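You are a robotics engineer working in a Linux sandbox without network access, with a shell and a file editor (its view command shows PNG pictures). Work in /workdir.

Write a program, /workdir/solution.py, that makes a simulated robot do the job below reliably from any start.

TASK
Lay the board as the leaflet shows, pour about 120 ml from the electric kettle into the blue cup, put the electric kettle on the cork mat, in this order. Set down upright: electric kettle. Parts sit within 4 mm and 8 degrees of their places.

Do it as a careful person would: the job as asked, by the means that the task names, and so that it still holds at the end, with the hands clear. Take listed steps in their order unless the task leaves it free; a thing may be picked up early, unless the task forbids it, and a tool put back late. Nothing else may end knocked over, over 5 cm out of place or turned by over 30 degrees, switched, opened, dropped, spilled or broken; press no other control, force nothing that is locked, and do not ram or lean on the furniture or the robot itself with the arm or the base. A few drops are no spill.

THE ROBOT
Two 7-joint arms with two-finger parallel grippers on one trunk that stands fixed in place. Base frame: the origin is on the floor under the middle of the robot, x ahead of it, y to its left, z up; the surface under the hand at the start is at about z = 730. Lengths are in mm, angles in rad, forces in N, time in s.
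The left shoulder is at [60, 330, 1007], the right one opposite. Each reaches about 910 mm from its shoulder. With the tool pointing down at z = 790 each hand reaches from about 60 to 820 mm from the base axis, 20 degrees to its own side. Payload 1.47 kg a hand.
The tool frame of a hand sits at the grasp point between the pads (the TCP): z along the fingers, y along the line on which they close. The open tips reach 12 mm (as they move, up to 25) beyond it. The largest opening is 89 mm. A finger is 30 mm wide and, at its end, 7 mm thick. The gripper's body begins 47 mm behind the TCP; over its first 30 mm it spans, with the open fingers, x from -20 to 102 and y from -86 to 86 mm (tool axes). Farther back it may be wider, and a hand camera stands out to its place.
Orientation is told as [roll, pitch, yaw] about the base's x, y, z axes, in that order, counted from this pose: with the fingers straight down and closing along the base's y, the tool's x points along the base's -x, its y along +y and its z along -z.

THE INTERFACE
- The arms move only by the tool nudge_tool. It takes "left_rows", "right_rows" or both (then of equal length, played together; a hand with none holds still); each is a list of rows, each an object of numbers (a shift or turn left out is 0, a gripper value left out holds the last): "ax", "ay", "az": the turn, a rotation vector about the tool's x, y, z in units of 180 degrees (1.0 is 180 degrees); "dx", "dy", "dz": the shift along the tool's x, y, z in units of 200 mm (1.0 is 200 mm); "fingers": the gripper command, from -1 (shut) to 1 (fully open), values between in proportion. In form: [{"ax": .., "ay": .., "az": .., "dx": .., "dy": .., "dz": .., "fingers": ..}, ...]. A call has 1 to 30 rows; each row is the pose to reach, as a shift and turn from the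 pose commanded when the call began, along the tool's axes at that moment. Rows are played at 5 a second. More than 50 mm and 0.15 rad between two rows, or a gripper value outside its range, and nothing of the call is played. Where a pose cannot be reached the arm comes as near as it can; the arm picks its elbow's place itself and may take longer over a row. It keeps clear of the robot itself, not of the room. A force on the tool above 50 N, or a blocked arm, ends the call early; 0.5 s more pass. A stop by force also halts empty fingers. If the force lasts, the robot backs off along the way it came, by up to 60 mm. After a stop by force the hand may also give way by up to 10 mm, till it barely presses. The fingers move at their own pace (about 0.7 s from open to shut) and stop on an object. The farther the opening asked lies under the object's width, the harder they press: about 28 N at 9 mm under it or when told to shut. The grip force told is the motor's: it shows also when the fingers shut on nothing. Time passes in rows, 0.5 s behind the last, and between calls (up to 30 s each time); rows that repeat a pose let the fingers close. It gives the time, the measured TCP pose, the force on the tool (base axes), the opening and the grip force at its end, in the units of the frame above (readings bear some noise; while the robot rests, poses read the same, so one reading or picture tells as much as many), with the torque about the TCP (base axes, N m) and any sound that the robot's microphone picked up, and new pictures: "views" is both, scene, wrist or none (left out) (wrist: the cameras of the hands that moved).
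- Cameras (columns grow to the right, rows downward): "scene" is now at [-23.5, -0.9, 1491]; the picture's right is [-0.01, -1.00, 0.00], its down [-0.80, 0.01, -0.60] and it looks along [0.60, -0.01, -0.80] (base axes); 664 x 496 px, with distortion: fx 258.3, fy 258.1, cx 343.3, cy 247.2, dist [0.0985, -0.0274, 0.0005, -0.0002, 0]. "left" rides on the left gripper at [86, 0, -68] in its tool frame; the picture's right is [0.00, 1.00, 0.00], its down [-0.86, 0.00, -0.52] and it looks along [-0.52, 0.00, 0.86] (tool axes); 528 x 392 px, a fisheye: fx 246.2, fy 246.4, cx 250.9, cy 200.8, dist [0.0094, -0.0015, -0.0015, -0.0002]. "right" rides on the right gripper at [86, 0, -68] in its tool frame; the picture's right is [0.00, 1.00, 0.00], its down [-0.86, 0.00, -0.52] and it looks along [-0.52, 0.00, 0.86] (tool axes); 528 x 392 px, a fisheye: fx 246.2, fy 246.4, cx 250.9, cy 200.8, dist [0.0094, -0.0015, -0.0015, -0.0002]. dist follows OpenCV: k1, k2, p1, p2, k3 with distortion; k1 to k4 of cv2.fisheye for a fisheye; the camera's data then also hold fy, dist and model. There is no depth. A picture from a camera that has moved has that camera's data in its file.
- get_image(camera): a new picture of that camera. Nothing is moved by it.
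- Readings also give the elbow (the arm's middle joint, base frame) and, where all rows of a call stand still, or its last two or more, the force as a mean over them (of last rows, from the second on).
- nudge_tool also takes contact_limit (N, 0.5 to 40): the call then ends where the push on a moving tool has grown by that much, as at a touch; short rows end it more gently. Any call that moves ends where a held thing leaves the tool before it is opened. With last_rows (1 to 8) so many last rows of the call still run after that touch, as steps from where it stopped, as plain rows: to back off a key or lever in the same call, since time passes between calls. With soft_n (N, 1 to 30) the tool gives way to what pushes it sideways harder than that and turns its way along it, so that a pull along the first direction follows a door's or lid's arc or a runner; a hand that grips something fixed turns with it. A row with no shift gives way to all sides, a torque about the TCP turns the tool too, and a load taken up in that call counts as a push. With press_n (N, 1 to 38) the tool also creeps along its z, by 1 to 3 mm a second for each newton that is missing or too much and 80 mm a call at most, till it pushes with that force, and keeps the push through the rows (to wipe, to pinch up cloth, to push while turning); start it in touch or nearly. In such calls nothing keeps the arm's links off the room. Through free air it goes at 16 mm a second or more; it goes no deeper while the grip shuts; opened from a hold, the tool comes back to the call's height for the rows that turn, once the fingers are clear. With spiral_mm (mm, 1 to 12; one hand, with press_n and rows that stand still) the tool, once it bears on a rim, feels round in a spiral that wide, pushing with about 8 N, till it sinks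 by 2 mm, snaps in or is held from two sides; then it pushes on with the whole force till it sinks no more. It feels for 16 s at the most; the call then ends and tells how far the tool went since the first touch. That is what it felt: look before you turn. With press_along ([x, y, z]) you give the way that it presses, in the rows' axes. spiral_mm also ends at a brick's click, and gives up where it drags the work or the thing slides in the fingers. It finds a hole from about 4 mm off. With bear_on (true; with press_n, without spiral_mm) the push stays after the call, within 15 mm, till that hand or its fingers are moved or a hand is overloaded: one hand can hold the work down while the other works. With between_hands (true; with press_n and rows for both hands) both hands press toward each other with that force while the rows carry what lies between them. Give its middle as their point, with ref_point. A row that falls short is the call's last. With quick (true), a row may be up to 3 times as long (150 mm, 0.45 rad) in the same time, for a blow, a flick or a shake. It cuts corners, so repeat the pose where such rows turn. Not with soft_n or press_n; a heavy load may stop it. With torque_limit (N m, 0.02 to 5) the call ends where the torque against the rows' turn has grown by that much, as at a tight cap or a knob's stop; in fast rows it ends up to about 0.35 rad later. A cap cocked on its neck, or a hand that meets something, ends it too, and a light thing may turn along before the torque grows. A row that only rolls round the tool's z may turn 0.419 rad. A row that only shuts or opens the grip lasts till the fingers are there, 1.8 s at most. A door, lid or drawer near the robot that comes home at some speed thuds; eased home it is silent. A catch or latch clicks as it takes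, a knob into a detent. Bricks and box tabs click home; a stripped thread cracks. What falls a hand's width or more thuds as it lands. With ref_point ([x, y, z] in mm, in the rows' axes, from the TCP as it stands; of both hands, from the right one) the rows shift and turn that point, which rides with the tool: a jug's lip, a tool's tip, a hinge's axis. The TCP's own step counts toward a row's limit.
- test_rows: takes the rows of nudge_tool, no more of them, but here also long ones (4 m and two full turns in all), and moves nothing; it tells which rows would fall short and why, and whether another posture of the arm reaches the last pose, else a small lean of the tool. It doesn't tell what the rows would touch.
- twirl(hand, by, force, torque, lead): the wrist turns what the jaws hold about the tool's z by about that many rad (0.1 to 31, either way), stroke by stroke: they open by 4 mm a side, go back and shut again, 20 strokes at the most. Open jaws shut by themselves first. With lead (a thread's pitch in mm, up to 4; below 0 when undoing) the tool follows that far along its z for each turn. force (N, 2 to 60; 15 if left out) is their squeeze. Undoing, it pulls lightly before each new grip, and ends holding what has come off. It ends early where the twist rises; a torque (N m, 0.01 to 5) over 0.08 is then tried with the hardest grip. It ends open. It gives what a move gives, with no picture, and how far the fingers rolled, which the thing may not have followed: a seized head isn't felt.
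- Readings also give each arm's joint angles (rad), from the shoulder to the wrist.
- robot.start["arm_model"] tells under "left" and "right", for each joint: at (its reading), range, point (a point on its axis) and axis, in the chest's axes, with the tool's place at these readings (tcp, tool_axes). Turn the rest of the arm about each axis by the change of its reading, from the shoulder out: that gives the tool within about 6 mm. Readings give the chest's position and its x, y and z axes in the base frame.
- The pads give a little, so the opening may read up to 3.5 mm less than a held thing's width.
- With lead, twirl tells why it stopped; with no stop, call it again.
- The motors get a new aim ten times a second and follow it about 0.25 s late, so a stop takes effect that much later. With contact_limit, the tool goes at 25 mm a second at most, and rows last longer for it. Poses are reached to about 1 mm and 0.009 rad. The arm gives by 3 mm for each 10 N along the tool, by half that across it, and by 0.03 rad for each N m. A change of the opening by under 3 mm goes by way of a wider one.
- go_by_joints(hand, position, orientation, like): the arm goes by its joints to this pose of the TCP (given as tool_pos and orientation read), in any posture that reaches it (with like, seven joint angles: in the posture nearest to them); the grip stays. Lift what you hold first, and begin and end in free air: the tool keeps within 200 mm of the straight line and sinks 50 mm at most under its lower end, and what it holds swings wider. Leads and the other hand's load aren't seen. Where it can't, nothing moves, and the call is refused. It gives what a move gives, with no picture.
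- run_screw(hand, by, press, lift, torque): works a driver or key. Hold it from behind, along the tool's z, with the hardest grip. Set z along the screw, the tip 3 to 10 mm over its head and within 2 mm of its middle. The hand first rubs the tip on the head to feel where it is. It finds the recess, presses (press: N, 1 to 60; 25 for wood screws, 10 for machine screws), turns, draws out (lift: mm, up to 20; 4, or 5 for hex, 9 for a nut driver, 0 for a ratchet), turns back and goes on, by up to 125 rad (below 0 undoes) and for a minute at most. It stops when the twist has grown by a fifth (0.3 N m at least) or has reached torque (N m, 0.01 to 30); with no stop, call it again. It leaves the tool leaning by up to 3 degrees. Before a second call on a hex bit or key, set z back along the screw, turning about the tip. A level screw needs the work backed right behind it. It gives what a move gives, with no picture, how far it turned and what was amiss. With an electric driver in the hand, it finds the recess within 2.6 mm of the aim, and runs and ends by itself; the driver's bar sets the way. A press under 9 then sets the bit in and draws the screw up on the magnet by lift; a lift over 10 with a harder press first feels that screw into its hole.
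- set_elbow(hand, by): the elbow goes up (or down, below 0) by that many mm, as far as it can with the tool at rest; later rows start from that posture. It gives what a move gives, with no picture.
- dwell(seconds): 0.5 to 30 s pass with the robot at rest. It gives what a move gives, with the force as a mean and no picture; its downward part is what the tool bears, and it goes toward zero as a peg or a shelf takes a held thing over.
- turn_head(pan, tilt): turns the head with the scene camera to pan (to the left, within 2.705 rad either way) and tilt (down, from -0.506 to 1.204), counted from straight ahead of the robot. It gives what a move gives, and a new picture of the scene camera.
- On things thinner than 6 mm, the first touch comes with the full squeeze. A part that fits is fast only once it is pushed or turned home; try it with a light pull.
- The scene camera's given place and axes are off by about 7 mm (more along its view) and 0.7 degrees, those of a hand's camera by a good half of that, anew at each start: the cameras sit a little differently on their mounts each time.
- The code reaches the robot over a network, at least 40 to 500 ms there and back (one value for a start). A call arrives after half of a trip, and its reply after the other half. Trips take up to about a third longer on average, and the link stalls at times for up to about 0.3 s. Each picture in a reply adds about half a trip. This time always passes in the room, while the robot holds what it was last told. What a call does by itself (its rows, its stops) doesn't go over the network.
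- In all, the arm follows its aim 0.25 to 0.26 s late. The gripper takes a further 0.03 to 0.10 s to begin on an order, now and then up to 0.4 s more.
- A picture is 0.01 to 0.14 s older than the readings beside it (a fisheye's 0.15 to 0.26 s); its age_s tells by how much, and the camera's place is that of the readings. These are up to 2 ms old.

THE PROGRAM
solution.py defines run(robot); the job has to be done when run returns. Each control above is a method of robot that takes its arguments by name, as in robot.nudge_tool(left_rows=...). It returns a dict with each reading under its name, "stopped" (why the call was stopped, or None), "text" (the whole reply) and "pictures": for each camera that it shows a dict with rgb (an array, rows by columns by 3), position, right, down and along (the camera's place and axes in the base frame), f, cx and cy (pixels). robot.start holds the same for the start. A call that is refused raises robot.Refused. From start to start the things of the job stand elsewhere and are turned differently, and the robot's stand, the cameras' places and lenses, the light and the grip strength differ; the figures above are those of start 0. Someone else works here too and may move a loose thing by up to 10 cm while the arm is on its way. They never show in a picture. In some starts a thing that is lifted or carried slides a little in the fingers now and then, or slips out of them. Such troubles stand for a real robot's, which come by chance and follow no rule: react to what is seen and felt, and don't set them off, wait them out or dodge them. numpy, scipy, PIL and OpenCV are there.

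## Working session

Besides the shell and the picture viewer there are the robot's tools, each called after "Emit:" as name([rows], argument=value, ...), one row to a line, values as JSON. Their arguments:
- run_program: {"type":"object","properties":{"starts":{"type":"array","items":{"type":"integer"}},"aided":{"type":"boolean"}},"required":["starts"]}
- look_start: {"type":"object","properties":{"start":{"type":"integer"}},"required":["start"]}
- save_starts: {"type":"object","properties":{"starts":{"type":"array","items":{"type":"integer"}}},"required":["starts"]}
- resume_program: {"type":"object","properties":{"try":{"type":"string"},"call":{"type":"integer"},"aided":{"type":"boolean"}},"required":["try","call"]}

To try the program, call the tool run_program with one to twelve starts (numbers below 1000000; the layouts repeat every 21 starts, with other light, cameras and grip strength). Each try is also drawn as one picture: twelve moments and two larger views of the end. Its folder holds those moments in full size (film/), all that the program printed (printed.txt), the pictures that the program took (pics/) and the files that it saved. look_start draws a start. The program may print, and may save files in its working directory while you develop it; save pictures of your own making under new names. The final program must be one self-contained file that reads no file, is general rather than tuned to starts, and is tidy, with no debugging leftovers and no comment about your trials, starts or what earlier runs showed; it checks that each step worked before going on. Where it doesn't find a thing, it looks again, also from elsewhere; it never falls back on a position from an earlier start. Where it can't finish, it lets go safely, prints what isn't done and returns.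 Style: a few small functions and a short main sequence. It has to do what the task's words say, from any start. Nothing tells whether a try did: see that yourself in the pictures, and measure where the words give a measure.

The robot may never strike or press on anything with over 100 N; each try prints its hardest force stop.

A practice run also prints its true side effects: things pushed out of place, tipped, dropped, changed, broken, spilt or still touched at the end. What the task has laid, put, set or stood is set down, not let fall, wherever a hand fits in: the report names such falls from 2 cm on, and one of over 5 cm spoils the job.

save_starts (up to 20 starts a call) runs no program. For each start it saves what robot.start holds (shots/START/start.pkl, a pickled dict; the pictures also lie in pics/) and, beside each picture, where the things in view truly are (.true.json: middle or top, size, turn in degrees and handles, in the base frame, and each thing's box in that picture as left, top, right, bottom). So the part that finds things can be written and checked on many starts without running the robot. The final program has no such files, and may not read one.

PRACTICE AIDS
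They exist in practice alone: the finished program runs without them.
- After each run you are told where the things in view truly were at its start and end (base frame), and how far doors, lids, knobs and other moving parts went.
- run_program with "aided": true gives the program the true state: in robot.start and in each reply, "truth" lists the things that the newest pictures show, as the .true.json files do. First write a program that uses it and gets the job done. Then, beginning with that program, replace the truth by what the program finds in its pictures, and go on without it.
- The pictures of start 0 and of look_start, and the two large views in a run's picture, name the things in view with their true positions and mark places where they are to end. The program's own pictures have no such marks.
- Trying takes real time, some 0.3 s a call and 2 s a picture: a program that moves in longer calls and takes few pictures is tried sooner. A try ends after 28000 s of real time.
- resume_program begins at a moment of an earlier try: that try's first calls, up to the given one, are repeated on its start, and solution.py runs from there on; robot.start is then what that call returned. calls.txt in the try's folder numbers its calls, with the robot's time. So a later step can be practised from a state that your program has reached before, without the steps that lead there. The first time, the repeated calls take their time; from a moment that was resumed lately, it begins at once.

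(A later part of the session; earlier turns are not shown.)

```bash
cd /workdir && cat build.sh && cat src/10_geometry.py src/20_shapes.py
```

```text
#!/bin/bash
# ./build.sh dev [extra.py] | final
cd /workdir; cat src/*.py > solution.py
[ -n "$2" ] && cat $2 >> solution.py
[ "$1" = dev ] && cat dev/shim.py >> solution.py
python3 -m py_compile solution.py && wc -l solution.py
"""Lay the serving board, pour 120 ml into the blue cup, stand the kettle on the cork mat.

Things are found by fitting their shapes to edges in the pictures. The left hand lays the
board and then watches while the right hand pours. Lengths are in mm, poses are 4 x 4 matrices.
"""
from dataclasses import dataclass
from itertools import product

import cv2
import numpy as np
from numpy.linalg import inv, norm
from scipy.spatial.transform import Rotation

X, Y, Z = np.eye(3)
TABLE = 730.0
RANDOM = np.random.default_rng(0)


class Trouble(Exception):
    """A step could not be done."""


# ---------------------------------------------------------------- geometry

def pose(at=(0, 0, 0), turn=(0, 0, 0)):
    """A pose, or a stack of poses, from a position and a rotation vector."""
    at, turn = np.broadcast_arrays(np.asarray(at, float), np.asarray(turn, float))
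    result = np.zeros(at.shape[:-1] + (4, 4))
    result[..., :3, :3] = Rotation.from_rotvec(turn.copy()).as_matrix()
    result[..., :3, 3], result[..., 3, 3] = at, 1
    return result


def spin(axis, degrees):
    return pose(turn=np.multiply.outer(np.radians(degrees), axis))


def lifted(frame, height):
    return pose(Z * height) @ frame


def place(frame):
    return frame[..., :3, 3]


def turn_of(frame):
    return Rotation.from_matrix(frame[..., :3, :3]).as_rotvec()


def apply(frame, points):
    points = np.asarray(points, float)
    shift = place(frame) if points.ndim == 1 else place(frame)[..., None, :]
    return points @ frame[..., :3, :3].swapaxes(-1, -2) + shift


def unit(vector):
    return vector / np.maximum(norm(vector, axis=-1, keepdims=True), 1e-9)


def bearing(vector):
    return np.degrees(np.arctan2(vector[1], vector[0]))


def wrapped(degrees, middle=0):
    return (degrees - middle + 180) % 360 + middle - 180


def apart(a, b):
    """How far two poses differ, in mm and in degrees."""
    return norm(place(a) - place(b)), np.degrees(norm(turn_of(inv(a) @ b)))


def near(a, b, mm, degrees):
    return bool(np.all(np.less(apart(a, b), (mm, degrees))))


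def between(start, end, step=40, turn=0.12):
    """Evenly spaced poses that lead from start to end."""
    shift, twist = place(inv(start) @ end), turn_of(inv(start) @ end)
    count = int(max(norm(shift) / step, norm(twist) / turn)) + 1
    return [start @ pose(shift * i / count, twist * i / count) for i in range(1, count + 1)]


def ramp(value, zero, one):
    return np.clip((value - zero) / (one - zero), 0, 1)


DOWN = spin(Y, 180)
HAND_CAMERA = pose([86, 0, -68]) @ spin(Y, -31.2)


# ---------------------------------------------------------------- the things and their shapes

def ring(radius, z, count=40):
    return apply(spin(Z, np.arange(count) * 360 / count), [radius, 0, z])


def lathe(*profile):
    return np.vstack([ring(radius, z) for radius, z in profile])


def box(xs, ys, zs):
    return np.array(list(product(xs, ys, zs)), float)


def slab(half_x, half_y, corner, heights):
    points = apply(spin(Z, 9), np.vstack([ring(corner, z, 20) for z in heights]))
    return points + np.sign(points) * [half_x - corner, half_y - corner, 0]


def tube(*nodes):
    """Convex pieces of a bar in the x-z plane; a node is x, z, half thickness, half width."""
    ball = np.vstack([ring(np.cos(a), np.sin(a), 12) for a in np.radians([-80, -40, 0, 40, 80])])
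    balls = [ball[:, [0, 2, 1]] * [thick, wide, thick] + [x, 0, z] for x, z, thick, wide in nodes]
    return [np.vstack(pair) for pair in zip(balls, balls[1:])]


LEVEL, FREE = (1, 1, 0, 0, 0, 1), (1, 1, 1, 1, 1, 1)


@dataclass(eq=False)
class Thing:
    name: str
    pieces: dict             # colour -> convex point sets, the main piece first
    freedom: tuple = LEVEL   # how freely it shifts along and turns about its own axes
    heights: tuple = (0,)    # the surfaces it may stand on, above the table
    tilts: tuple = (0,)      # how it may lean, in degrees
    alike: tuple = ()        # turns that look much the same, in degrees
    enough: float = 0.5      # the share of its outline that must be seen
    unseen: tuple = ()       # pieces that take up room but have no colour of their own

    def __post_init__(self):
        self.colour, self.main = next(iter(self.pieces.items()))
        self.middle = self.main[0].mean(axis=0)
        self.solids = [*self.main, *self.unseen]
        self.points = np.vstack(self.solids)


BOARD = Thing("serving board", {
    "brown": [slab(100, 85, 14, (1, 11)), box((-57, -13), (51, 73), (12, 40))],
    "hole": [box((-47, -23), (58, 66), (40,))]}, alike=(90, 180, 270))
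TRAY = Thing("crockery board", {"grey": [slab(120, 95, 2, (0, 8))]}, alike=(90,), enough=0.4)
MAT = Thing("cork mat", {"cork": [lathe((90, 1), (90, 7))]})
STICK = Thing("drink stick", {"orange": [np.vstack([
    box((-11, 11), (-3.5, 3.5), (28, 76)), box((-11, 11), (-0.6, 0.6), (0, 105))])]},
    FREE, heights=(0, 8, 12), tilts=(0, 0, 75, 90), alike=(45, 90, 135))
SPOON = Thing("teaspoon", {"steel": [
    lathe((1, 12.5), (0.7, 4), (0.25, 0.5)) * [24, 14.3, 1] + [50.5, 0, 0],
    *tube((-73, 1.5, 1.2, 4.8), (-50, 1.5, 1.2, 4.8), (-10, 9, 1.2, 3), (27, 13, 1.2, 2.5))]},
    (1, 1, 1, 0.1, 0.2, 1), heights=(0, 8, 12, 20), alike=(180,))
CUP = Thing("blue cup", {"blue": [
    lathe((25, 8), (32, 19), (36, 35), (38.5, 56), (39.8, 71.5)), lathe((25, 0.5), (25, 9)),
    *tube(*[(x, z, 3.6, 4.3) for x, z in
            [(38, 60), (52, 60), (62, 54), (66, 43), (62, 31), (50, 25), (33, 24)]])]},
    FREE, heights=(0, 8, 12), tilts=(0, 0, 15, 40, 85), alike=tuple(range(20, 360, 20)))
KETTLE_BODY = [(86, 14), (82, 45), (75, 80), (67, 115), (59, 150), (51, 188)]
KETTLE = Thing("kettle", {"black": [
    lathe((48, 193), (30, 199)),
    *tube((56, 187, 13, 21), (100, 187, 12, 19), (128, 177, 11, 18), (142, 156, 12, 17),
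          (143, 100, 12, 16), (134, 63, 13, 15), (110, 39, 14, 15), (90, 36, 14, 15)),
    lathe((84, 0), (87, 5), (87, 14))]},
    alike=(-30, -15, 15, 30), unseen=(lathe(*KETTLE_BODY), box((-79, -50), (-4, 4), (188,))))

# What the leaflet shows, in its order: each part's place in the frame of the serving board.
LEAFLET = {STICK: pose([-35, 62, 12]),
           SPOON: pose([70, 0, 12]) @ spin(Z, 90),
           CUP: pose([-35, -25, 12])}

# How much a pixel looks like a colour, from its redness, yellowness and lightness
# (logarithms, counted from those of the table).
COLOURS = {
    "brown": lambda red, yellow, light: ramp(red, 0.02, 0.16) * ramp(light, -0.35, -0.7),
    "hole": lambda red, yellow, light: ramp(light - surroundings(light, 31), -0.1, -0.7),
    "grey": lambda red, yellow, light: ramp(red, -0.1, -0.17) * ramp(red, -0.45, -0.3),
    "cork": lambda red, yellow, light: ramp(red, 0.03, 0.15) * ramp(light, -1.1, -0.6),
    "orange": lambda red, yellow, light: ramp(red, 0.1, 0.3) * ramp(red + yellow, 0.35, 0.8),
    "blue": lambda red, yellow, light: ramp(red + yellow, 0, -1.1),
    "black": lambda red, yellow, light: ramp(light, -1.0, -1.7),
    "steel": lambda red, yellow, light: np.maximum(
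        ramp(yellow, -0.08, -0.22) * ramp(red, -0.19, -0.13) * ramp(red, 0.12, 0.02),
        ramp(abs(light - surroundings(light, 21)), 0.1, 0.4) * ramp(yellow, 0, -0.12)),
}


def surroundings(light, size):
    return cv2.medianBlur(np.uint8(ramp(light, -4, 1) * 255), size) / np.float32(51) - 4
```

```bash
cd /workdir && cat src/30_vision.py src/40_arms.py
```

```text
# ---------------------------------------------------------------- seeing

class Picture:
    """A picture with its lens. mount is the correction shared by all pictures of its camera."""

    def __init__(self, data, mount, gap=None):
        self.lens, self.mount, self.maps = data, mount, {}
        self.stated = pose(data["position"])
        self.stated[:3, :3] = np.transpose([data["right"], data["down"], data["along"]])
        self.rgb = cv2.GaussianBlur(np.float32(data["rgb"]), (0, 0), 0.7)
        self.clear = self.unhidden(gap)
        red, green, blue = np.log(self.rgb + 4).transpose(2, 0, 1)
        self.tones = np.dstack([red - green, green - blue, green])
        self.tones -= self.table_tone()

    @property
    def camera(self):
        return self.stated @ self.mount

    def unhidden(self, gap):
        """1 where the picture shows the room, 0 on the hand itself and outside the lens."""
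        clear = np.ones(self.rgb.shape[:2], np.float32)
        if gap is not None:
            tool = self.stated @ spin(Z, -90) @ inv(HAND_CAMERA)
            rows, columns = np.indices(clear.shape)
            clear[np.hypot(columns - self.lens["cx"], rows - self.lens["cy"]) > 255] = 0
            clear[rows > self.lens["cy"] + 150] = 0
            finger = np.vstack([box((-16, 16), (gap / 2 - 1, gap / 2 + 10), (26 - gap ** 2 / 700,)),
                                box((-16, 18), (gap / 2 - 1, gap / 2 + 42), (-45,))])
            for side in (1, -1):
                corners = self.pixels(apply(tool, finger * [1, side, 1]))
                cv2.fillConvexPoly(clear, cv2.convexHull(np.int32(corners)), 0)
        return clear

    def table_tone(self):
        pixels = self.pixels(box(range(240, 800, 12), range(-620, 440, 12), (TABLE,)))
        tones = sample(self.tones, pixels)[sample(self.clear, pixels) > 0.9]
        wood = tones[(tones[:, 1] > 0.15) & (tones[:, 0] < 0.7 * tones[:, 1])]
        if len(wood) < 10:
            return np.float32([0.08, 0.33, 4.85])
        return np.median(wood[wood[:, 2] > np.median(wood[:, 2]) - 0.1], axis=0)

    def pixels(self, points, camera=None):
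        x, y, z = np.moveaxis(apply(inv(self.camera if camera is None else camera), points), -1, 0)
        k, reach = self.lens["dist"], np.hypot(x, y) + 1e-9
        if self.lens["model"] == "fisheye":
            angle, terms = np.arctan2(reach, z), [k[3], k[2], k[1], k[0], 1]
        else:
            angle, terms = np.minimum(reach / np.maximum(z, 1), 2), [k[4], k[1], k[0], 1]
        scale = angle * np.polyval(terms, angle ** 2) / reach
        return np.stack([x * scale * self.lens["f"] + self.lens["cx"],
                         y * scale * self.lens["fy"] + self.lens["cy"]], axis=-1)

    def map(self, colour, blur=0):
        if (colour, blur) not in self.maps:
            self.maps[colour, blur] = (
                cv2.GaussianBlur(self.map(colour), (0, 0), blur) if blur else
                np.float32(COLOURS[colour](*self.tones.transpose(2, 0, 1))) * self.clear)
        return self.maps[colour, blur]

    def shows(self, colour, points, blur=0):
        return sample(self.map(colour, blur), self.pixels(points))


def sample(image, pixels):
    grid = np.float32(pixels).reshape(len(pixels), -1, 2)
    return cv2.remap(image, grid, None, cv2.INTER_LINEAR).reshape(pixels.shape[:-1] + image.shape[2:])


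def outline(pieces, eye):
    """Points on the outline of convex pieces as seen from eye, and its direction at each."""
    ahead = unit(np.vstack(pieces).mean(axis=0) - eye)
    across = unit(np.cross(ahead, [0.6, 0.79, 0.1]))

    def flat(points):
        seen = (points - eye) @ np.transpose([across, np.cross(ahead, across), ahead])
        return np.float32(1000 * seen[:, :2] / np.maximum(seen[:, 2:], 1))

    hulls = [piece[cv2.convexHull(flat(piece), returnPoints=False)[:, 0]] for piece in pieces]
    points, directions = [], []
    for hull in hulls:
        sides = np.roll(hull, -1, axis=0) - hull
        starts = np.r_[0, np.cumsum(norm(sides, axis=1))]
        marks = np.arange(1, starts[-1], np.clip(starts[-1] / 100, 2, 6))
        side = np.searchsorted(starts, marks) - 1
        along = unit(sides[side])
        spots = hull[side] + along * (marks - starts[side])[:, None]
        free = np.ones(len(spots), bool)
        for other in (flat(other) for other in hulls if other is not hull):
            inward = unit(np.roll(other, -1, axis=0) - other) @ [[0, 1], [-1, 0]]
            free &= ((flat(spots)[:, None] - other) * inward).sum(axis=2).min(axis=1) < 0.2
        points.append(spots[free])
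        directions.append(along[free])
    return np.vstack(points), np.vstack(directions)


def behind_kettle(points, eye):
    """Which points of the kettle its own mirror-like body hides."""
    rays = points[:, None] + unit(eye - points)[:, None] * np.arange(10, 240, 10)[:, None]
    radii, heights = np.transpose(KETTLE_BODY)
    return (norm(rays[..., :2], axis=2) < np.interp(rays[..., 2], heights, radii, 0, 0)).any(axis=1)


def edges(thing, frame, picture, span):
    """For each outline point in view: the best edge within span pixels, its normal, its weight."""
    found, eye = [], apply(inv(frame), place(picture.camera))
    for colour, pieces in thing.pieces.items():
        points, along = outline(pieces, eye)
        pixels = picture.pixels(apply(frame, points))
        normals = unit(picture.pixels(apply(frame, points + along / 2)) - pixels) @ [[0, -1], [1, 0]]
        steps = np.arange(-span - 2, span + 2.01, 0.125)
        lines = pixels[:, None] + normals[:, None] * steps[:, None]
        rgb, inside = sample(picture.rgb, lines), sample(picture.map(colour), lines)
        change = ramp(inside[:, :-32] - inside[:, 32:], 0.05, 0.4)
        strength = change * norm(rgb[:, 24:-8] - rgb[:, 8:-24], axis=2)
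        best = (strength * (1 - 0.3 * (steps[16:-16] / max(span, 5)) ** 2)).argmax(axis=1)
        targets = pixels + normals * steps[best + 16, None]
        weights = ramp(strength.max(axis=1), 2, 12) * (abs(steps[best + 16]) < span)
        visible = sample(picture.clear, lines).min(axis=1) > 0.9
        if thing is KETTLE:
            visible &= ~behind_kettle(points, eye)
        found.append([item[visible] for item in (points, targets, normals, weights)])
    return [np.concatenate(items) for items in zip(*found)]


def misses(frame, picture, found, camera=None):
    points, targets, normals, _ = found
    return ((picture.pixels(apply(frame, points), camera) - targets) * normals).sum(axis=1)


def agreement(thing, frame, picture):
    """The share of the thing's outline that lies on a matching edge of the picture."""
    found = edges(thing, frame, picture, 3)
    return (found[3] * ramp(abs(misses(frame, picture, found)), 2.5, 1)).sum() / max(len(found[3]), 30)


def refine(thing, frame, pictures, spans=(8, 5, 3, 2), freedom=None, pivot=np.eye(4), calibrate=False):
    """Fit a pose, moved about pivot, to the pictures; with calibrate, also their camera's mount."""
    def moved(change):
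        return frame @ pivot @ pose(change[:3], change[3:6]) @ inv(pivot)

    def errors(change):
        return np.concatenate([
            misses(moved(change), picture, seen, picture.camera @ pose(change[6:9], change[9:]))
            for picture, seen in zip(pictures, found)])

    loose = np.multiply(thing.freedom if freedom is None else freedom, [4, 4, 4, 0.1, 0.1, 0.1])
    loose = np.r_[loose, np.multiply([2, 2, 2, 0.005, 0.005, 0.005], calibrate)]
    ways = np.diag(loose)[loose > 0]
    for span in spans:
        found = [edges(thing, frame, picture, span) for picture in pictures]
        error, amounts = errors(np.zeros(12)), np.zeros(len(ways))
        slopes = np.transpose([(errors(way / 100) - error) * 100 for way in ways])
        for scale in np.geomspace(span, span / 4, 6):
            weights = np.concatenate([seen[3] for seen in found])
            weighted = slopes.T * weights / (1 + ((error + slopes @ amounts) / scale) ** 2)
            amounts = -np.linalg.solve(weighted @ slopes + np.eye(len(ways)), weighted @ error)
        change = amounts @ ways
        frame = moved(change)
        pictures[0].mount[:] = pictures[0].mount @ pose(change[6:9], change[9:])
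    return frame, np.mean([agreement(thing, frame, picture) for picture in pictures])


def settle(thing, frame, pictures, spans=(8, 5, 3, 2)):
    """Refine a pose, preferring one that stands level on a surface if that fits as well."""
    fits = [refine(thing, frame, pictures, spans)]
    frame = fits[0][0]
    if thing.freedom != LEVEL and frame[2, 2] > 0.985:
        middle = apply(frame, thing.middle * Z)
        for height in thing.heights:
            level = pose([*middle[:2], TABLE + height]) @ spin(Z, bearing(frame[:3, 0]))
            fits.append(refine(thing, level, pictures, (4, 3, 2), LEVEL))
    return max(fits, key=lambda fit: fit[1] - 0.05 * (fit is fits[0]))


def resting(thing, frames):
    """The poses, raised or lowered to a height at which the thing can rest."""
    lowest = place(frames)[:, 2] - TABLE
    if any(thing.tilts):
        lowest = apply(frames, np.vstack(thing.main[:2]))[..., 2].min(axis=1) - TABLE
    frames[:, 2, 3] += np.clip(lowest, min(thing.heights), max(thing.heights)) - lowest
    return frames


def guesses(thing, pictures, spot, radius):
    """Random ways for the thing to rest near spot, its main piece where its colour shows."""
    turns = (spin(Z, RANDOM.uniform(0, 360, 1000)) @ spin(X, RANDOM.choice(thing.tilts, 1000))
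             @ spin(Z, RANDOM.uniform(0, 360, 1000) * (thing is CUP)))
    frames = np.tile(resting(thing, turns), (30, 1, 1))
    frames[:, :2, 3] += spot[:2] + RANDOM.uniform(-radius, radius, (len(frames), 2))
    frames[:, 2, 3] += RANDOM.choice(thing.heights, len(frames))
    middles = apply(frames, thing.middle)
    odds = np.prod([0.01 + picture.shows(thing.colour, middles, 4) ** 3 for picture in pictures], axis=0)
    odds = np.float64(odds) * (abs(middles[:, 0] - 520) < 360) * (abs(middles[:, 1] + 50) < 620) + 1e-12
    return frames[RANDOM.choice(len(frames), 2000, replace=False, p=odds / odds.sum())]


def skin(thing, count=120):
    """Pairs of points just inside and outside the thing, where its outlines run."""
    pairs = []
    for eye in 2000 * unit(RANDOM.normal([0, 0, 1], 1, (30, 3))):
        points, along = outline(thing.main, eye)
        outward = unit(np.cross(along, points - eye))
        pairs.extend(zip(points - 2 * outward, points + 8 * outward))
    return RANDOM.choice(pairs, count, replace=False).swapaxes(0, 1)


def search(thing, pictures, spot, radius):
    """The pose near spot that explains the pictures best, and how well it does."""
    inside, outside = skin(thing)
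    middle = pose(thing.middle)

    def score(frames, blur):
        inner, outer = apply(frames, inside), apply(frames, outside)
        return sum(picture.shows(thing.colour, inner, blur) - 0.8 * picture.shows(thing.colour, outer, blur)
                   for picture in pictures).mean(axis=1)

    frames = guesses(thing, pictures, spot, radius)
    frames = frames[np.argsort(-score(frames, 4))[:40]]
    for size in np.geomspace(1.5, 0.1, 26):
        steps = RANDOM.normal(0, size, (400, 6)) * [8, 8, 8, 0.2, 0.2, 0.5] * thing.freedom
        steps[:40] = 0
        steps[np.tile(frames[:, 2, 2] > 0.99999, 10), 3:5] = 0
        tried = np.tile(frames, (10, 1, 1)) @ middle @ pose(steps[:, :3], steps[:, 3:]) @ inv(middle)
        scores = score(resting(thing, tried), 3 if size > 0.5 else 1).reshape(10, 40)
        frames = tried.reshape(10, 40, 4, 4)[scores.argmax(axis=0), np.arange(40)]
    distinct = []
    for frame in frames[np.argsort(-scores.max(axis=0))]:
        if not any(near(frame, other, 15, 20) for other in distinct):
            distinct.append(frame)
    fits = [refine(thing, frame, pictures) for frame in distinct[:5]]
    frame = max(fits, key=lambda fit: fit[1])[0]
    fits += [refine(thing, frame @ spin(Z, turn), pictures) for turn in thing.alike]
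    return settle(thing, max(fits, key=lambda fit: fit[1])[0], pictures, (3, 2))


# ---------------------------------------------------------------- the arms

OPEN = 89.0


def hand_points(gap):
    """Points on the fingers, the gripper's body, the camera and the wrist, in the tool frame."""
    reach = [(0, 25 - gap ** 2 / 700), (8, 25 - gap ** 2 / 700), (25, -18), (42, -47)]
    finger = np.vstack([box((-15, 0, 15), (gap / 2 + out,), (z,)) for out, z in reach])
    return np.vstack([finger, finger * [1, -1, 1], box((-20, 0, 20), range(-60, 61, 20), (-47,)),
                      box((42, 62, 82, 102), (-16, 0, 16), (-47, -85)),
                      *[ring(48, z, 12) for z in range(-110, -300, -45)]])


def view(spot, distance, yaw, lean):
    """The tool pose from which the hand's camera sees spot, looking along yaw, lean off vertical."""
    camera = pose(spot) @ spin(Z, yaw) @ spin(Y, -lean) @ DOWN @ pose(-Z * distance)
    return camera @ spin(Y, -12) @ inv(HAND_CAMERA)


def sweep(start, end, long_way=False, count=9):
    """Poses from start to end that turn about the vertical the short or the long way round."""
    twist = Rotation.from_matrix((end @ inv(start))[:3, :3]).as_quat()
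    yaw = wrapped(2 * bearing(twist[[3, 2]]))
    yaw -= long_way * np.copysign(360, yaw)
    share = np.linspace(0, 1, count)
    rest = turn_of(inv(start) @ spin(Z, -yaw) @ end)
    path = spin(Z, share * yaw) @ start @ pose(turn=np.outer(share, rest))
    path[:, :3, 3] = place(start) + np.outer(share, place(end) - place(start))
    return path


class Linkage:
    """The joints of one arm: tells which paths it can follow, and in what posture."""

    def __init__(self, model, chest):
        self.rest = np.array(model["at"])
        self.low, self.high = np.transpose(model["range"])
        self.points, self.axes = np.add(model["point"], chest), unit(np.array(model["axis"]))
        self.tool = pose(np.add(model["tcp"], chest), turn_of(np.transpose(model["tool_axes"])))

    def forward(self, joints):
        frames, points, axes = pose(np.zeros((len(joints), 3))), [], []
        for point, axis, angles in zip(self.points, self.axes, (joints - self.rest).T):
            points.append(apply(frames, point))
            axes.append(frames[:, :3, :3] @ axis)
            frames = frames @ pose(point, np.outer(angles, axis)) @ pose(-point)
        return frames @ self.tool, np.stack(points, axis=1), np.stack(axes, axis=1)

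    def solve(self, goals, joints, rounds):
        """Joint angles that bring the tool near the goals, and how awkward they are."""
        for _ in range(rounds):
            tools, points, axes = self.forward(joints)
            error = np.hstack([(place(goals) - place(tools)) / 300, turn_of(goals @ inv(tools))])
            slopes = np.dstack([np.cross(axes, place(tools)[:, None] - points) / 300, axes])
            damped = slopes.swapaxes(1, 2) @ slopes + 1e-3 * np.eye(6)
            step = (slopes @ np.linalg.solve(damped, error[..., None]))[..., 0]
            step /= np.maximum(1, 2 * abs(step).max(axis=1, keepdims=True))
            joints = np.clip(joints + step, self.low, self.high)
        cramped = ramp(np.minimum(joints - self.low, self.high - joints), 0.5, 0) ** 2
        stretched = ramp(norm(points[:, 4] - points[:, 0], axis=1), 600, 650) ** 2
        sagging = ramp(points[:, 3, 2], 1150, 850) ** 2 + ramp(points[:, 4, 2], 900, 800) ** 2
        return joints, 1000 * norm(error, axis=1) + 8 * (cramped.sum(axis=1) + stretched + 2 * sagging)

    def rate(self, paths, now, postures=14):
        """For each path: how awkward it is in the best posture, and that posture at its start."""
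        spread = [0.8, 0.4, 0.8, 0.4, 1, 0.5, 2]
        seeds = [now, *RANDOM.normal([*self.rest[:6], 0], spread, (postures - 1, 7))]
        goals = np.repeat(np.swapaxes(paths, 0, 1), postures, axis=1)
        first, costs = self.solve(goals[0], np.tile(seeds, (len(paths), 1)), 25)
        joints = first
        for goal in goals[1:]:
            joints, cost = self.solve(goal, joints, 7)
            costs = np.maximum(costs, cost)
        costs = costs + (first - now) ** 2 @ [0.1, 0.1, 0.1, 0.1, 0.1, 0.1, 0.005]
        best = costs.reshape(-1, postures).argmin(axis=1) + postures * np.arange(len(paths))
        return costs[best], first[best]


class Arm:
    FREE_AIR = {"left": 950, "right": 1030}
    TOO_AWKWARD = 12

    def __init__(self, robot, side):
        self.robot, self.side, self.reply = robot, side, robot.start
        self.linkage = Linkage(robot.start["arm_model"][side], robot.start["chest position"])
        self.mount = np.eye(4)
        self.aside = pose([330, 480 if side == "left" else -480, 1150]) @ DOWN

    def read(self, name):
        return np.array(self.reply[f"{self.side}_{name}"], float)

    @property
    def tool(self):
        turn = Rotation.from_euler("xyz", self.read("orientation")).as_rotvec()
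        return pose(self.read("tool_pos"), turn) @ DOWN

    @property
    def gap(self):
        return float(self.read("finger_gap"))

    def look(self):
        data = self.robot.get_image(camera=self.side)["pictures"][self.side]
        return Picture(data, self.mount, self.gap)

    def follow(self, path, gap=None, **options):
        """Play the poses of a path. False if something stopped the arm."""
        path = list(path)
        while path:
            rows = []
            for step in inv(self.tool) @ path[:30]:
                values = np.r_[place(step) / 200, turn_of(step) / np.pi].tolist()
                rows.append(dict(zip(("dx", "dy", "dz", "ax", "ay", "az"), values)))
                if gap is not None:
                    rows[-1]["fingers"] = min(2 * gap / OPEN - 1, 1)
                if norm(values[3:]) > 0.8:
                    break
            self.reply = self.robot.nudge_tool(**{f"{self.side}_rows": rows}, **options)
            if self.reply["stopped"]:
                return False
            path = path[len(rows):]
        return True

    def move(self, goal, step=35, turn=0.12, **options):
        return self.follow(between(self.tool, goal, step, turn), **options)

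    def move_exactly(self, goal, step=12):
        """Move, then take out what is left of the error. False if the goal was not reached."""
        for _ in range(3):
            if not near(self.tool, goal, 0.4, 0.3) and not self.move(goal, step, 0.06):
                return False
        return near(self.tool, goal, 2.5, 1.5)

    def grip(self, gap):
        self.follow([self.tool] * 4, gap)

    def rate(self, paths, postures=14):
        return self.linkage.rate(np.array(paths), self.read("joint angles"), postures)

    def travel(self, goal, posture=None):
        """Take the empty hand up into free air, over to the goal and down to it."""
        def above(frame):
            return lifted(frame, max(0, self.FREE_AIR[self.side] - frame[2, 3]))

        if not near(self.tool, above(self.tool), 5, 1):
            self.move(above(self.tool))
        if posture is None:
            posture = self.rate([[goal]])[1][0]
        orientation = Rotation.from_matrix((goal @ DOWN)[:3, :3]).as_euler("xyz")
        try:
            self.reply = self.robot.go_by_joints(hand=self.side, position=place(above(goal)).tolist(),
                                                 orientation=orientation.tolist(), like=posture.tolist())
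        except self.robot.Refused:
            self.follow(self.smooth(self.way_round(above(goal)), 35, 0.12))
        if not near(self.tool, goal, 5, 2):
            self.move(goal)

    def way_round(self, goal):
        """The sweep to the goal that suits the wrist's range."""
        costs, _ = self.rate([sweep(self.tool, goal, long_way) for long_way in (False, True)], postures=1)
        return sweep(self.tool, goal, costs[1] + 1 < costs[0], count=41)

    def smooth(self, path, step, turn):
        """The path from here on, in rows of even length."""
        path = [self.tool, *path]
        fine = [frame for a, b in zip(path, path[1:]) for frame in between(a, b, step / 6, turn / 6)]
        return fine[::-6][::-1]
```

```bash
cd /workdir && cat src/50_table.py src/60_lay.py src/90_main.py
```

```text
# ---------------------------------------------------------------- what stands where

class Table:
    """What is known about the things on the table, and the means to look at them."""
    CELL, CORNER, SIZE = 5, np.array([0, -900]), (240, 360)

    def __init__(self, robot):
        self.robot, self.at, self.mount = robot, {}, np.eye(4)
        self.left, self.right = Arm(robot, "left"), Arm(robot, "right")
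        self.others = np.zeros(self.SIZE, np.float32)

    def look(self):
        return Picture(self.robot.get_image(camera="scene")["pictures"]["scene"], self.mount)

    def survey(self, *things):
        """Find the things roughly with the head's camera, the hands out of its way."""
        for arm in (self.left, self.right):
            if not near(arm.tool, arm.aside, 30, 180):
                arm.travel(arm.aside)
        missing = list(things)
        for pan in (0, 0.3, -0.3):
            picture = Picture(self.robot.turn_head(pan=pan, tilt=0.95)["pictures"]["scene"], self.mount)
            for thing in list(missing):
                frame, quality = search(thing, [picture], np.array([520, -50]), 620)
                if quality > thing.enough:
                    self.at[thing] = frame
                    missing.remove(thing)
            if not missing:
                return picture
        raise Trouble(f"cannot find the {missing[0].name}")

    def map_others(self, picture):
        """Take whatever else covers the far part of the table as an obstacle, the wider the taller."""
        spots = np.dstack([*np.indices(self.SIZE) * self.CELL, np.full(self.SIZE, TABLE)])
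        spots[..., :2] += self.CORNER
        red, yellow, _ = picture.tones.transpose(2, 0, 1)
        known = np.zeros_like(picture.clear)
        for thing, frame in self.at.items():
            corners = np.int32(picture.pixels(apply(frame, thing.points)))
            cv2.fillConvexPoly(known, cv2.convexHull(corners), 1)
        free = np.maximum(cv2.dilate(known, np.ones((7, 7))), (yellow > -0.12) & (abs(red) < 0.08))
        free = np.uint8(sample(free, picture.pixels(spots)) > 0.5)
        free = cv2.morphologyEx(cv2.medianBlur(free, 5), cv2.MORPH_OPEN, np.ones((5, 5)))
        _, labels = cv2.connectedComponents(free)
        top = labels == labels[tuple(self.cells(place(self.at[BOARD])))]
        covered = ~top & (spots[..., 0] > 500) & (abs(spots[..., 1] + 600) < spots[top][:, 1].max() + 570)
        depth = self.CELL * cv2.distanceTransform(np.uint8(covered), cv2.DIST_L2, 3)
        self.others = np.float32(covered * np.clip(1.4 * depth, 75, 280))

    def cells(self, points):
        return np.clip(np.int32((points[..., :2] - self.CORNER) / self.CELL + 0.5), 0, np.subtract(self.SIZE, 1))

    def relief(self, without=(), margin=8):
        """The height of all that stands on the table, each thing widened by margin."""
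        heights = self.others + np.float32(TABLE)
        for thing in self.at.keys() - set(without):
            for piece in (apply(self.at[thing], solid) for solid in thing.solids):
                corners = cv2.convexHull(self.cells(piece)[:, ::-1].copy())
                heights = np.maximum(heights, cv2.fillConvexPoly(heights * 0, corners, piece[:, 2].max()))
        width = 2 * round(margin / self.CELL) + 1
        return cv2.dilate(heights, cv2.getStructuringElement(cv2.MORPH_ELLIPSE, (width, width)))

    def headroom(self, relief, frames, points):
        """For each frame: how far the lowest of the points that ride with it stays above the relief."""
        spots = apply(np.asarray(frames), points)
        cells = self.cells(spots)
        return (spots[..., 2] - relief[cells[..., 0], cells[..., 1]]).min(axis=-1)

    def circle(self, arm, spot, yaws, lean=35, distance=230):
        """Pictures of a spot from several sides."""
        relief, hand, poses = self.relief(margin=50), hand_points(OPEN), []
        for yaw in yaws:
            options = [view(spot, distance + extra, yaw, lean) for extra in range(0, 200, 15)]
            poses.append(options[np.argmax(np.minimum(self.headroom(relief, options, hand), 25))])
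        arm.travel(poses[0], arm.rate([poses])[1][0])
        if arm.gap < OPEN - 5:
            arm.grip(OPEN)
        pictures = [arm.look()]
        for frame in poses[1:]:
            path = arm.way_round(frame)
            path[:, 2, 3] += np.maximum(0, 15 - self.headroom(relief, path, hand))
            arm.follow(arm.smooth(path, 35, 0.14))
            pictures.append(arm.look())
        return pictures

    def find(self, thing, spots=()):
        """Look closely for a thing: where it was last seen, at the spots, then wherever it may be."""
        def places():
            if thing in self.at:
                yield apply(self.at[thing], thing.points.mean(axis=0))
            yield from spots
            if thing in (STICK, SPOON):
                self.survey(BOARD, TRAY)
                for share, ahead in product((0, 0.5, 1), (0, -110, 110)):
                    yield place(self.at[TRAY]) * (1 - share) + place(self.at[BOARD]) * share + [ahead, 0, 30]
            else:
                self.survey(thing)
                yield apply(self.at[thing], thing.points.mean(axis=0))

        for spot in places():
            for _ in range(2):
                if thing is KETTLE:
                    pictures = self.circle(self.right, spot + Z * 50, (-60, -20, 20), 35, 330)
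                else:
                    pictures = self.circle(self.left, spot, (10, 100, 190))
                frame, quality = search(thing, pictures, spot, 170)
                aimed, spot = spot, apply(frame, thing.points.mean(axis=0))
                if norm((spot - aimed)[:2]) < 70 or quality < 0.7 * thing.enough:
                    break
            if quality > thing.enough:
                self.at[thing] = frame
                return pictures
        raise Trouble(f"cannot find the {thing.name}")

    def calibrate(self):
        """Learn how the left camera sits on its mount from the board, seen from four sides."""
        for _ in range(3):
            pictures = self.circle(self.left, place(self.at[BOARD]), (10, 100, 190, 270), 12, 250)
            frame, _ = search(BOARD, pictures[-1:], place(self.at[BOARD]), 150)
            self.at[BOARD], _ = refine(BOARD, frame, pictures, (12, 8, 5, 3, 2, 2), calibrate=True)
            if min(agreement(BOARD, self.at[BOARD], picture) for picture in pictures) > 0.7:
                return
            self.left.mount[:], self.at[BOARD] = np.eye(4), frame
        raise Trouble("cannot make out the serving board")

    def follow_board(self, picture):
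        """Update the board, and the parts on it, from a picture. False if it is not to be seen."""
        before = self.at[BOARD]
        frame, quality = refine(BOARD, before, [picture], (5, 3, 2))
        if quality < 0.4:
            frame, quality = search(BOARD, [picture], place(before), 130)
            if frame[:3, 0] @ before[:3, 0] < 0:
                frame, quality = refine(BOARD, frame @ spin(Z, 180), [picture])
        if quality < 0.4:
            return False
        for part, seat in LEAFLET.items():
            if part in self.at and near(self.at[part], before @ seat, 30, 181):
                self.at[part] = frame @ inv(before) @ self.at[part]
        self.at[BOARD] = frame
        return True


# ---------------------------------------------------------------- laying the board

@dataclass
class Grasp:
    hold: np.ndarray    # the tool in the frame of the part
    width: float        # of the part between the pads
    dislike: float = 0

    @property
    def gap(self):
        return min(self.width + 22, OPEN)


GRASPS = {
    STICK: [Grasp(pose(Z * 68) @ spin(Z, yaw) @ DOWN, 7) for yaw in (0, 180)],
    SPOON: [Grasp(pose([5, 0, 27.5]) @ spin(Z, yaw) @ DOWN, 6.5) for yaw in (0, 180)],
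    CUP: [Grasp(pose(Z * (59 if lean else 66)) @ spin(Z, yaw) @ spin(Y, lean) @ DOWN, 79.5,
                abs(lean) / 10 + abs(np.sin(np.radians(yaw))))
          for yaw in [*range(-45, 46, 15), *range(135, 226, 15)] for lean in (0, 20, -20, 40, 55, 65)],
}


def seat_of(table, part):
    return table.at[BOARD] @ LEAFLET[part]


def choose_grasp(table, part):
    """A grasp for which the hand has room and reach both here and on the board, and its posture."""
    relief, options, paths = table.relief(without=[part]), [], []
    for grasp in GRASPS[part]:
        ends = np.array([table.at[part], seat_of(table, part)]) @ grasp.hold
        if table.headroom(relief, ends, hand_points(grasp.gap)).min() > 0:
            for long_way in (False, True):
                options.append((grasp, grasp.dislike + long_way / 2))
                paths.append([ends[0], *sweep(*lifted(ends, 80), long_way), ends[1]])
    if not options:
        raise Trouble(f"no room to grasp the {part.name}")
    costs, postures = table.left.rate(paths)
    best = np.argmin(costs + [dislike for _, dislike in options])
    return options[best][0], postures[best]


def holds(arm, grasp):
    return -4 < arm.gap - grasp.width < 5


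def pick_up(table, part, pictures):
    """Grasp and lift the part. None if it is no longer where it was seen, or did not come along."""
    arm = table.left
    grasp, posture = choose_grasp(table, part)
    arm.travel(table.at[part] @ grasp.hold @ pose(-Z * 100), posture)
    for distance in (70, 30):
        arm.move(table.at[part] @ grasp.hold @ pose(-Z * distance), 15, gap=grasp.gap + 10, contact_limit=6)
        picture = arm.look()
        if refine(part, table.at[part], [picture], (4, 2))[1] < 0.6 * part.enough:
            return None
    table.at[part], _ = settle(part, table.at[part], [*pictures, picture], (3, 2))
    goal = table.at[part] @ grasp.hold
    arm.move_exactly(goal @ pose(-Z * 28))
    if arm.move(goal @ pose(-Z * 2), 5, gap=grasp.gap, contact_limit=5) and arm.move_exactly(goal):
        arm.grip(0)
        if holds(arm, grasp):
            arm.move(lifted(arm.tool, 42), 7)
        if holds(arm, grasp):
            return grasp
    let_go(arm, grasp)
    return None


def let_go(arm, grasp):
    arm.grip(grasp.gap)
    arm.move(arm.tool @ pose(-Z * 75), 10)


def carry(table, arm, thing, hold, goal, step=20, turn=0.1):
    """Take a held thing to the goal pose, no higher above what is on the way than need be."""
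    relief = table.relief(without=[thing], margin=15)
    points = np.vstack([apply(inv(hold), thing.points), hand_points(arm.gap)])
    path = arm.way_round(goal @ hold)
    lift = np.maximum(0, 10 - table.headroom(relief, path, points))
    path[:, 2, 3] += [lift[max(0, i - 3):i + 4].max() for i in range(len(path))]
    return arm.follow(arm.smooth(path, step, turn))


def feel_into_slot(arm, goal):
    """Dab round the aim until the stick drops into the slot, 28 mm above its seat."""
    for shift in [(0, 0, 0), *ring(1, 0, 6), *ring(2, 0, 10), *ring(3.2, 0, 14)]:
        aim = pose(shift) @ goal
        arm.move_exactly(lifted(aim, 30.5), 3)
        if arm.move(lifted(aim, 23), 1.5, contact_limit=2.5):
            return aim
    return None


def set_in_place(table, part, grasp):
    """Carry the part to its place on the board, lower it till it touches and let go."""
    arm, hover = table.left, 40 if part is STICK else 22
    for _ in range(4):
        aim = seat_of(table, part)
        if carry(table, arm, part, grasp.hold, lifted(aim, 45)):
            arm.move(lifted(aim @ grasp.hold, hover), 8, contact_limit=5)
        if not holds(arm, grasp):
            break
        table.follow_board(arm.look())
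        if near(aim, seat_of(table, part), 6, 4):
            goal = seat_of(table, part) @ grasp.hold
            if part is STICK:
                goal = feel_into_slot(arm, goal)
                if goal is None:
                    continue
            else:
                arm.move_exactly(lifted(goal, 8), 4)
            arm.move(lifted(goal, -3), 2, contact_limit=4)
            break
    table.at[part] = arm.tool @ inv(grasp.hold)
    let_go(arm, grasp)


def lay(table, part):
    """Put a part in its place, and do it again until it is seen to sit there."""
    for attempt in range(7):
        pictures = table.find(part, [place(table.at[TRAY]) + Z * 40])
        if part is STICK:
            table.at[part] = facing(table.at[part], seat_of(table, part) if attempt else spin(Z, -90))
        if near(table.at[part], seat_of(table, part), 120, 181):
            table.follow_board(pictures[-1])
        if near(table.at[part], seat_of(table, part), 2.8, 5):
            return
        grasp = pick_up(table, part, pictures)
        if grasp:
            set_in_place(table, part, grasp)
    raise Trouble(f"the {part.name} does not sit in its place")


def facing(stick, wanted):
    """Of the poses in which the stick looks the same, the one turned most like wanted."""
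    flips = [pose(Z * 52.5) @ spin(axis, 180) @ pose(-Z * 52.5) for axis in (X * 0, X, Y, Z)]
    return max((stick @ flip for flip in flips), key=lambda frame: 3 * frame[2, 2] + frame[:3, 0] @ wanted[:3, 0])


def run(robot):
    table = Table(robot)
    table.map_others(table.survey(BOARD, TRAY, CUP, MAT, KETTLE))
    table.calibrate()
    for part in LEAFLET:
        lay(table, part)
    table.left.travel(table.left.aside)
    table.find(KETTLE)
```

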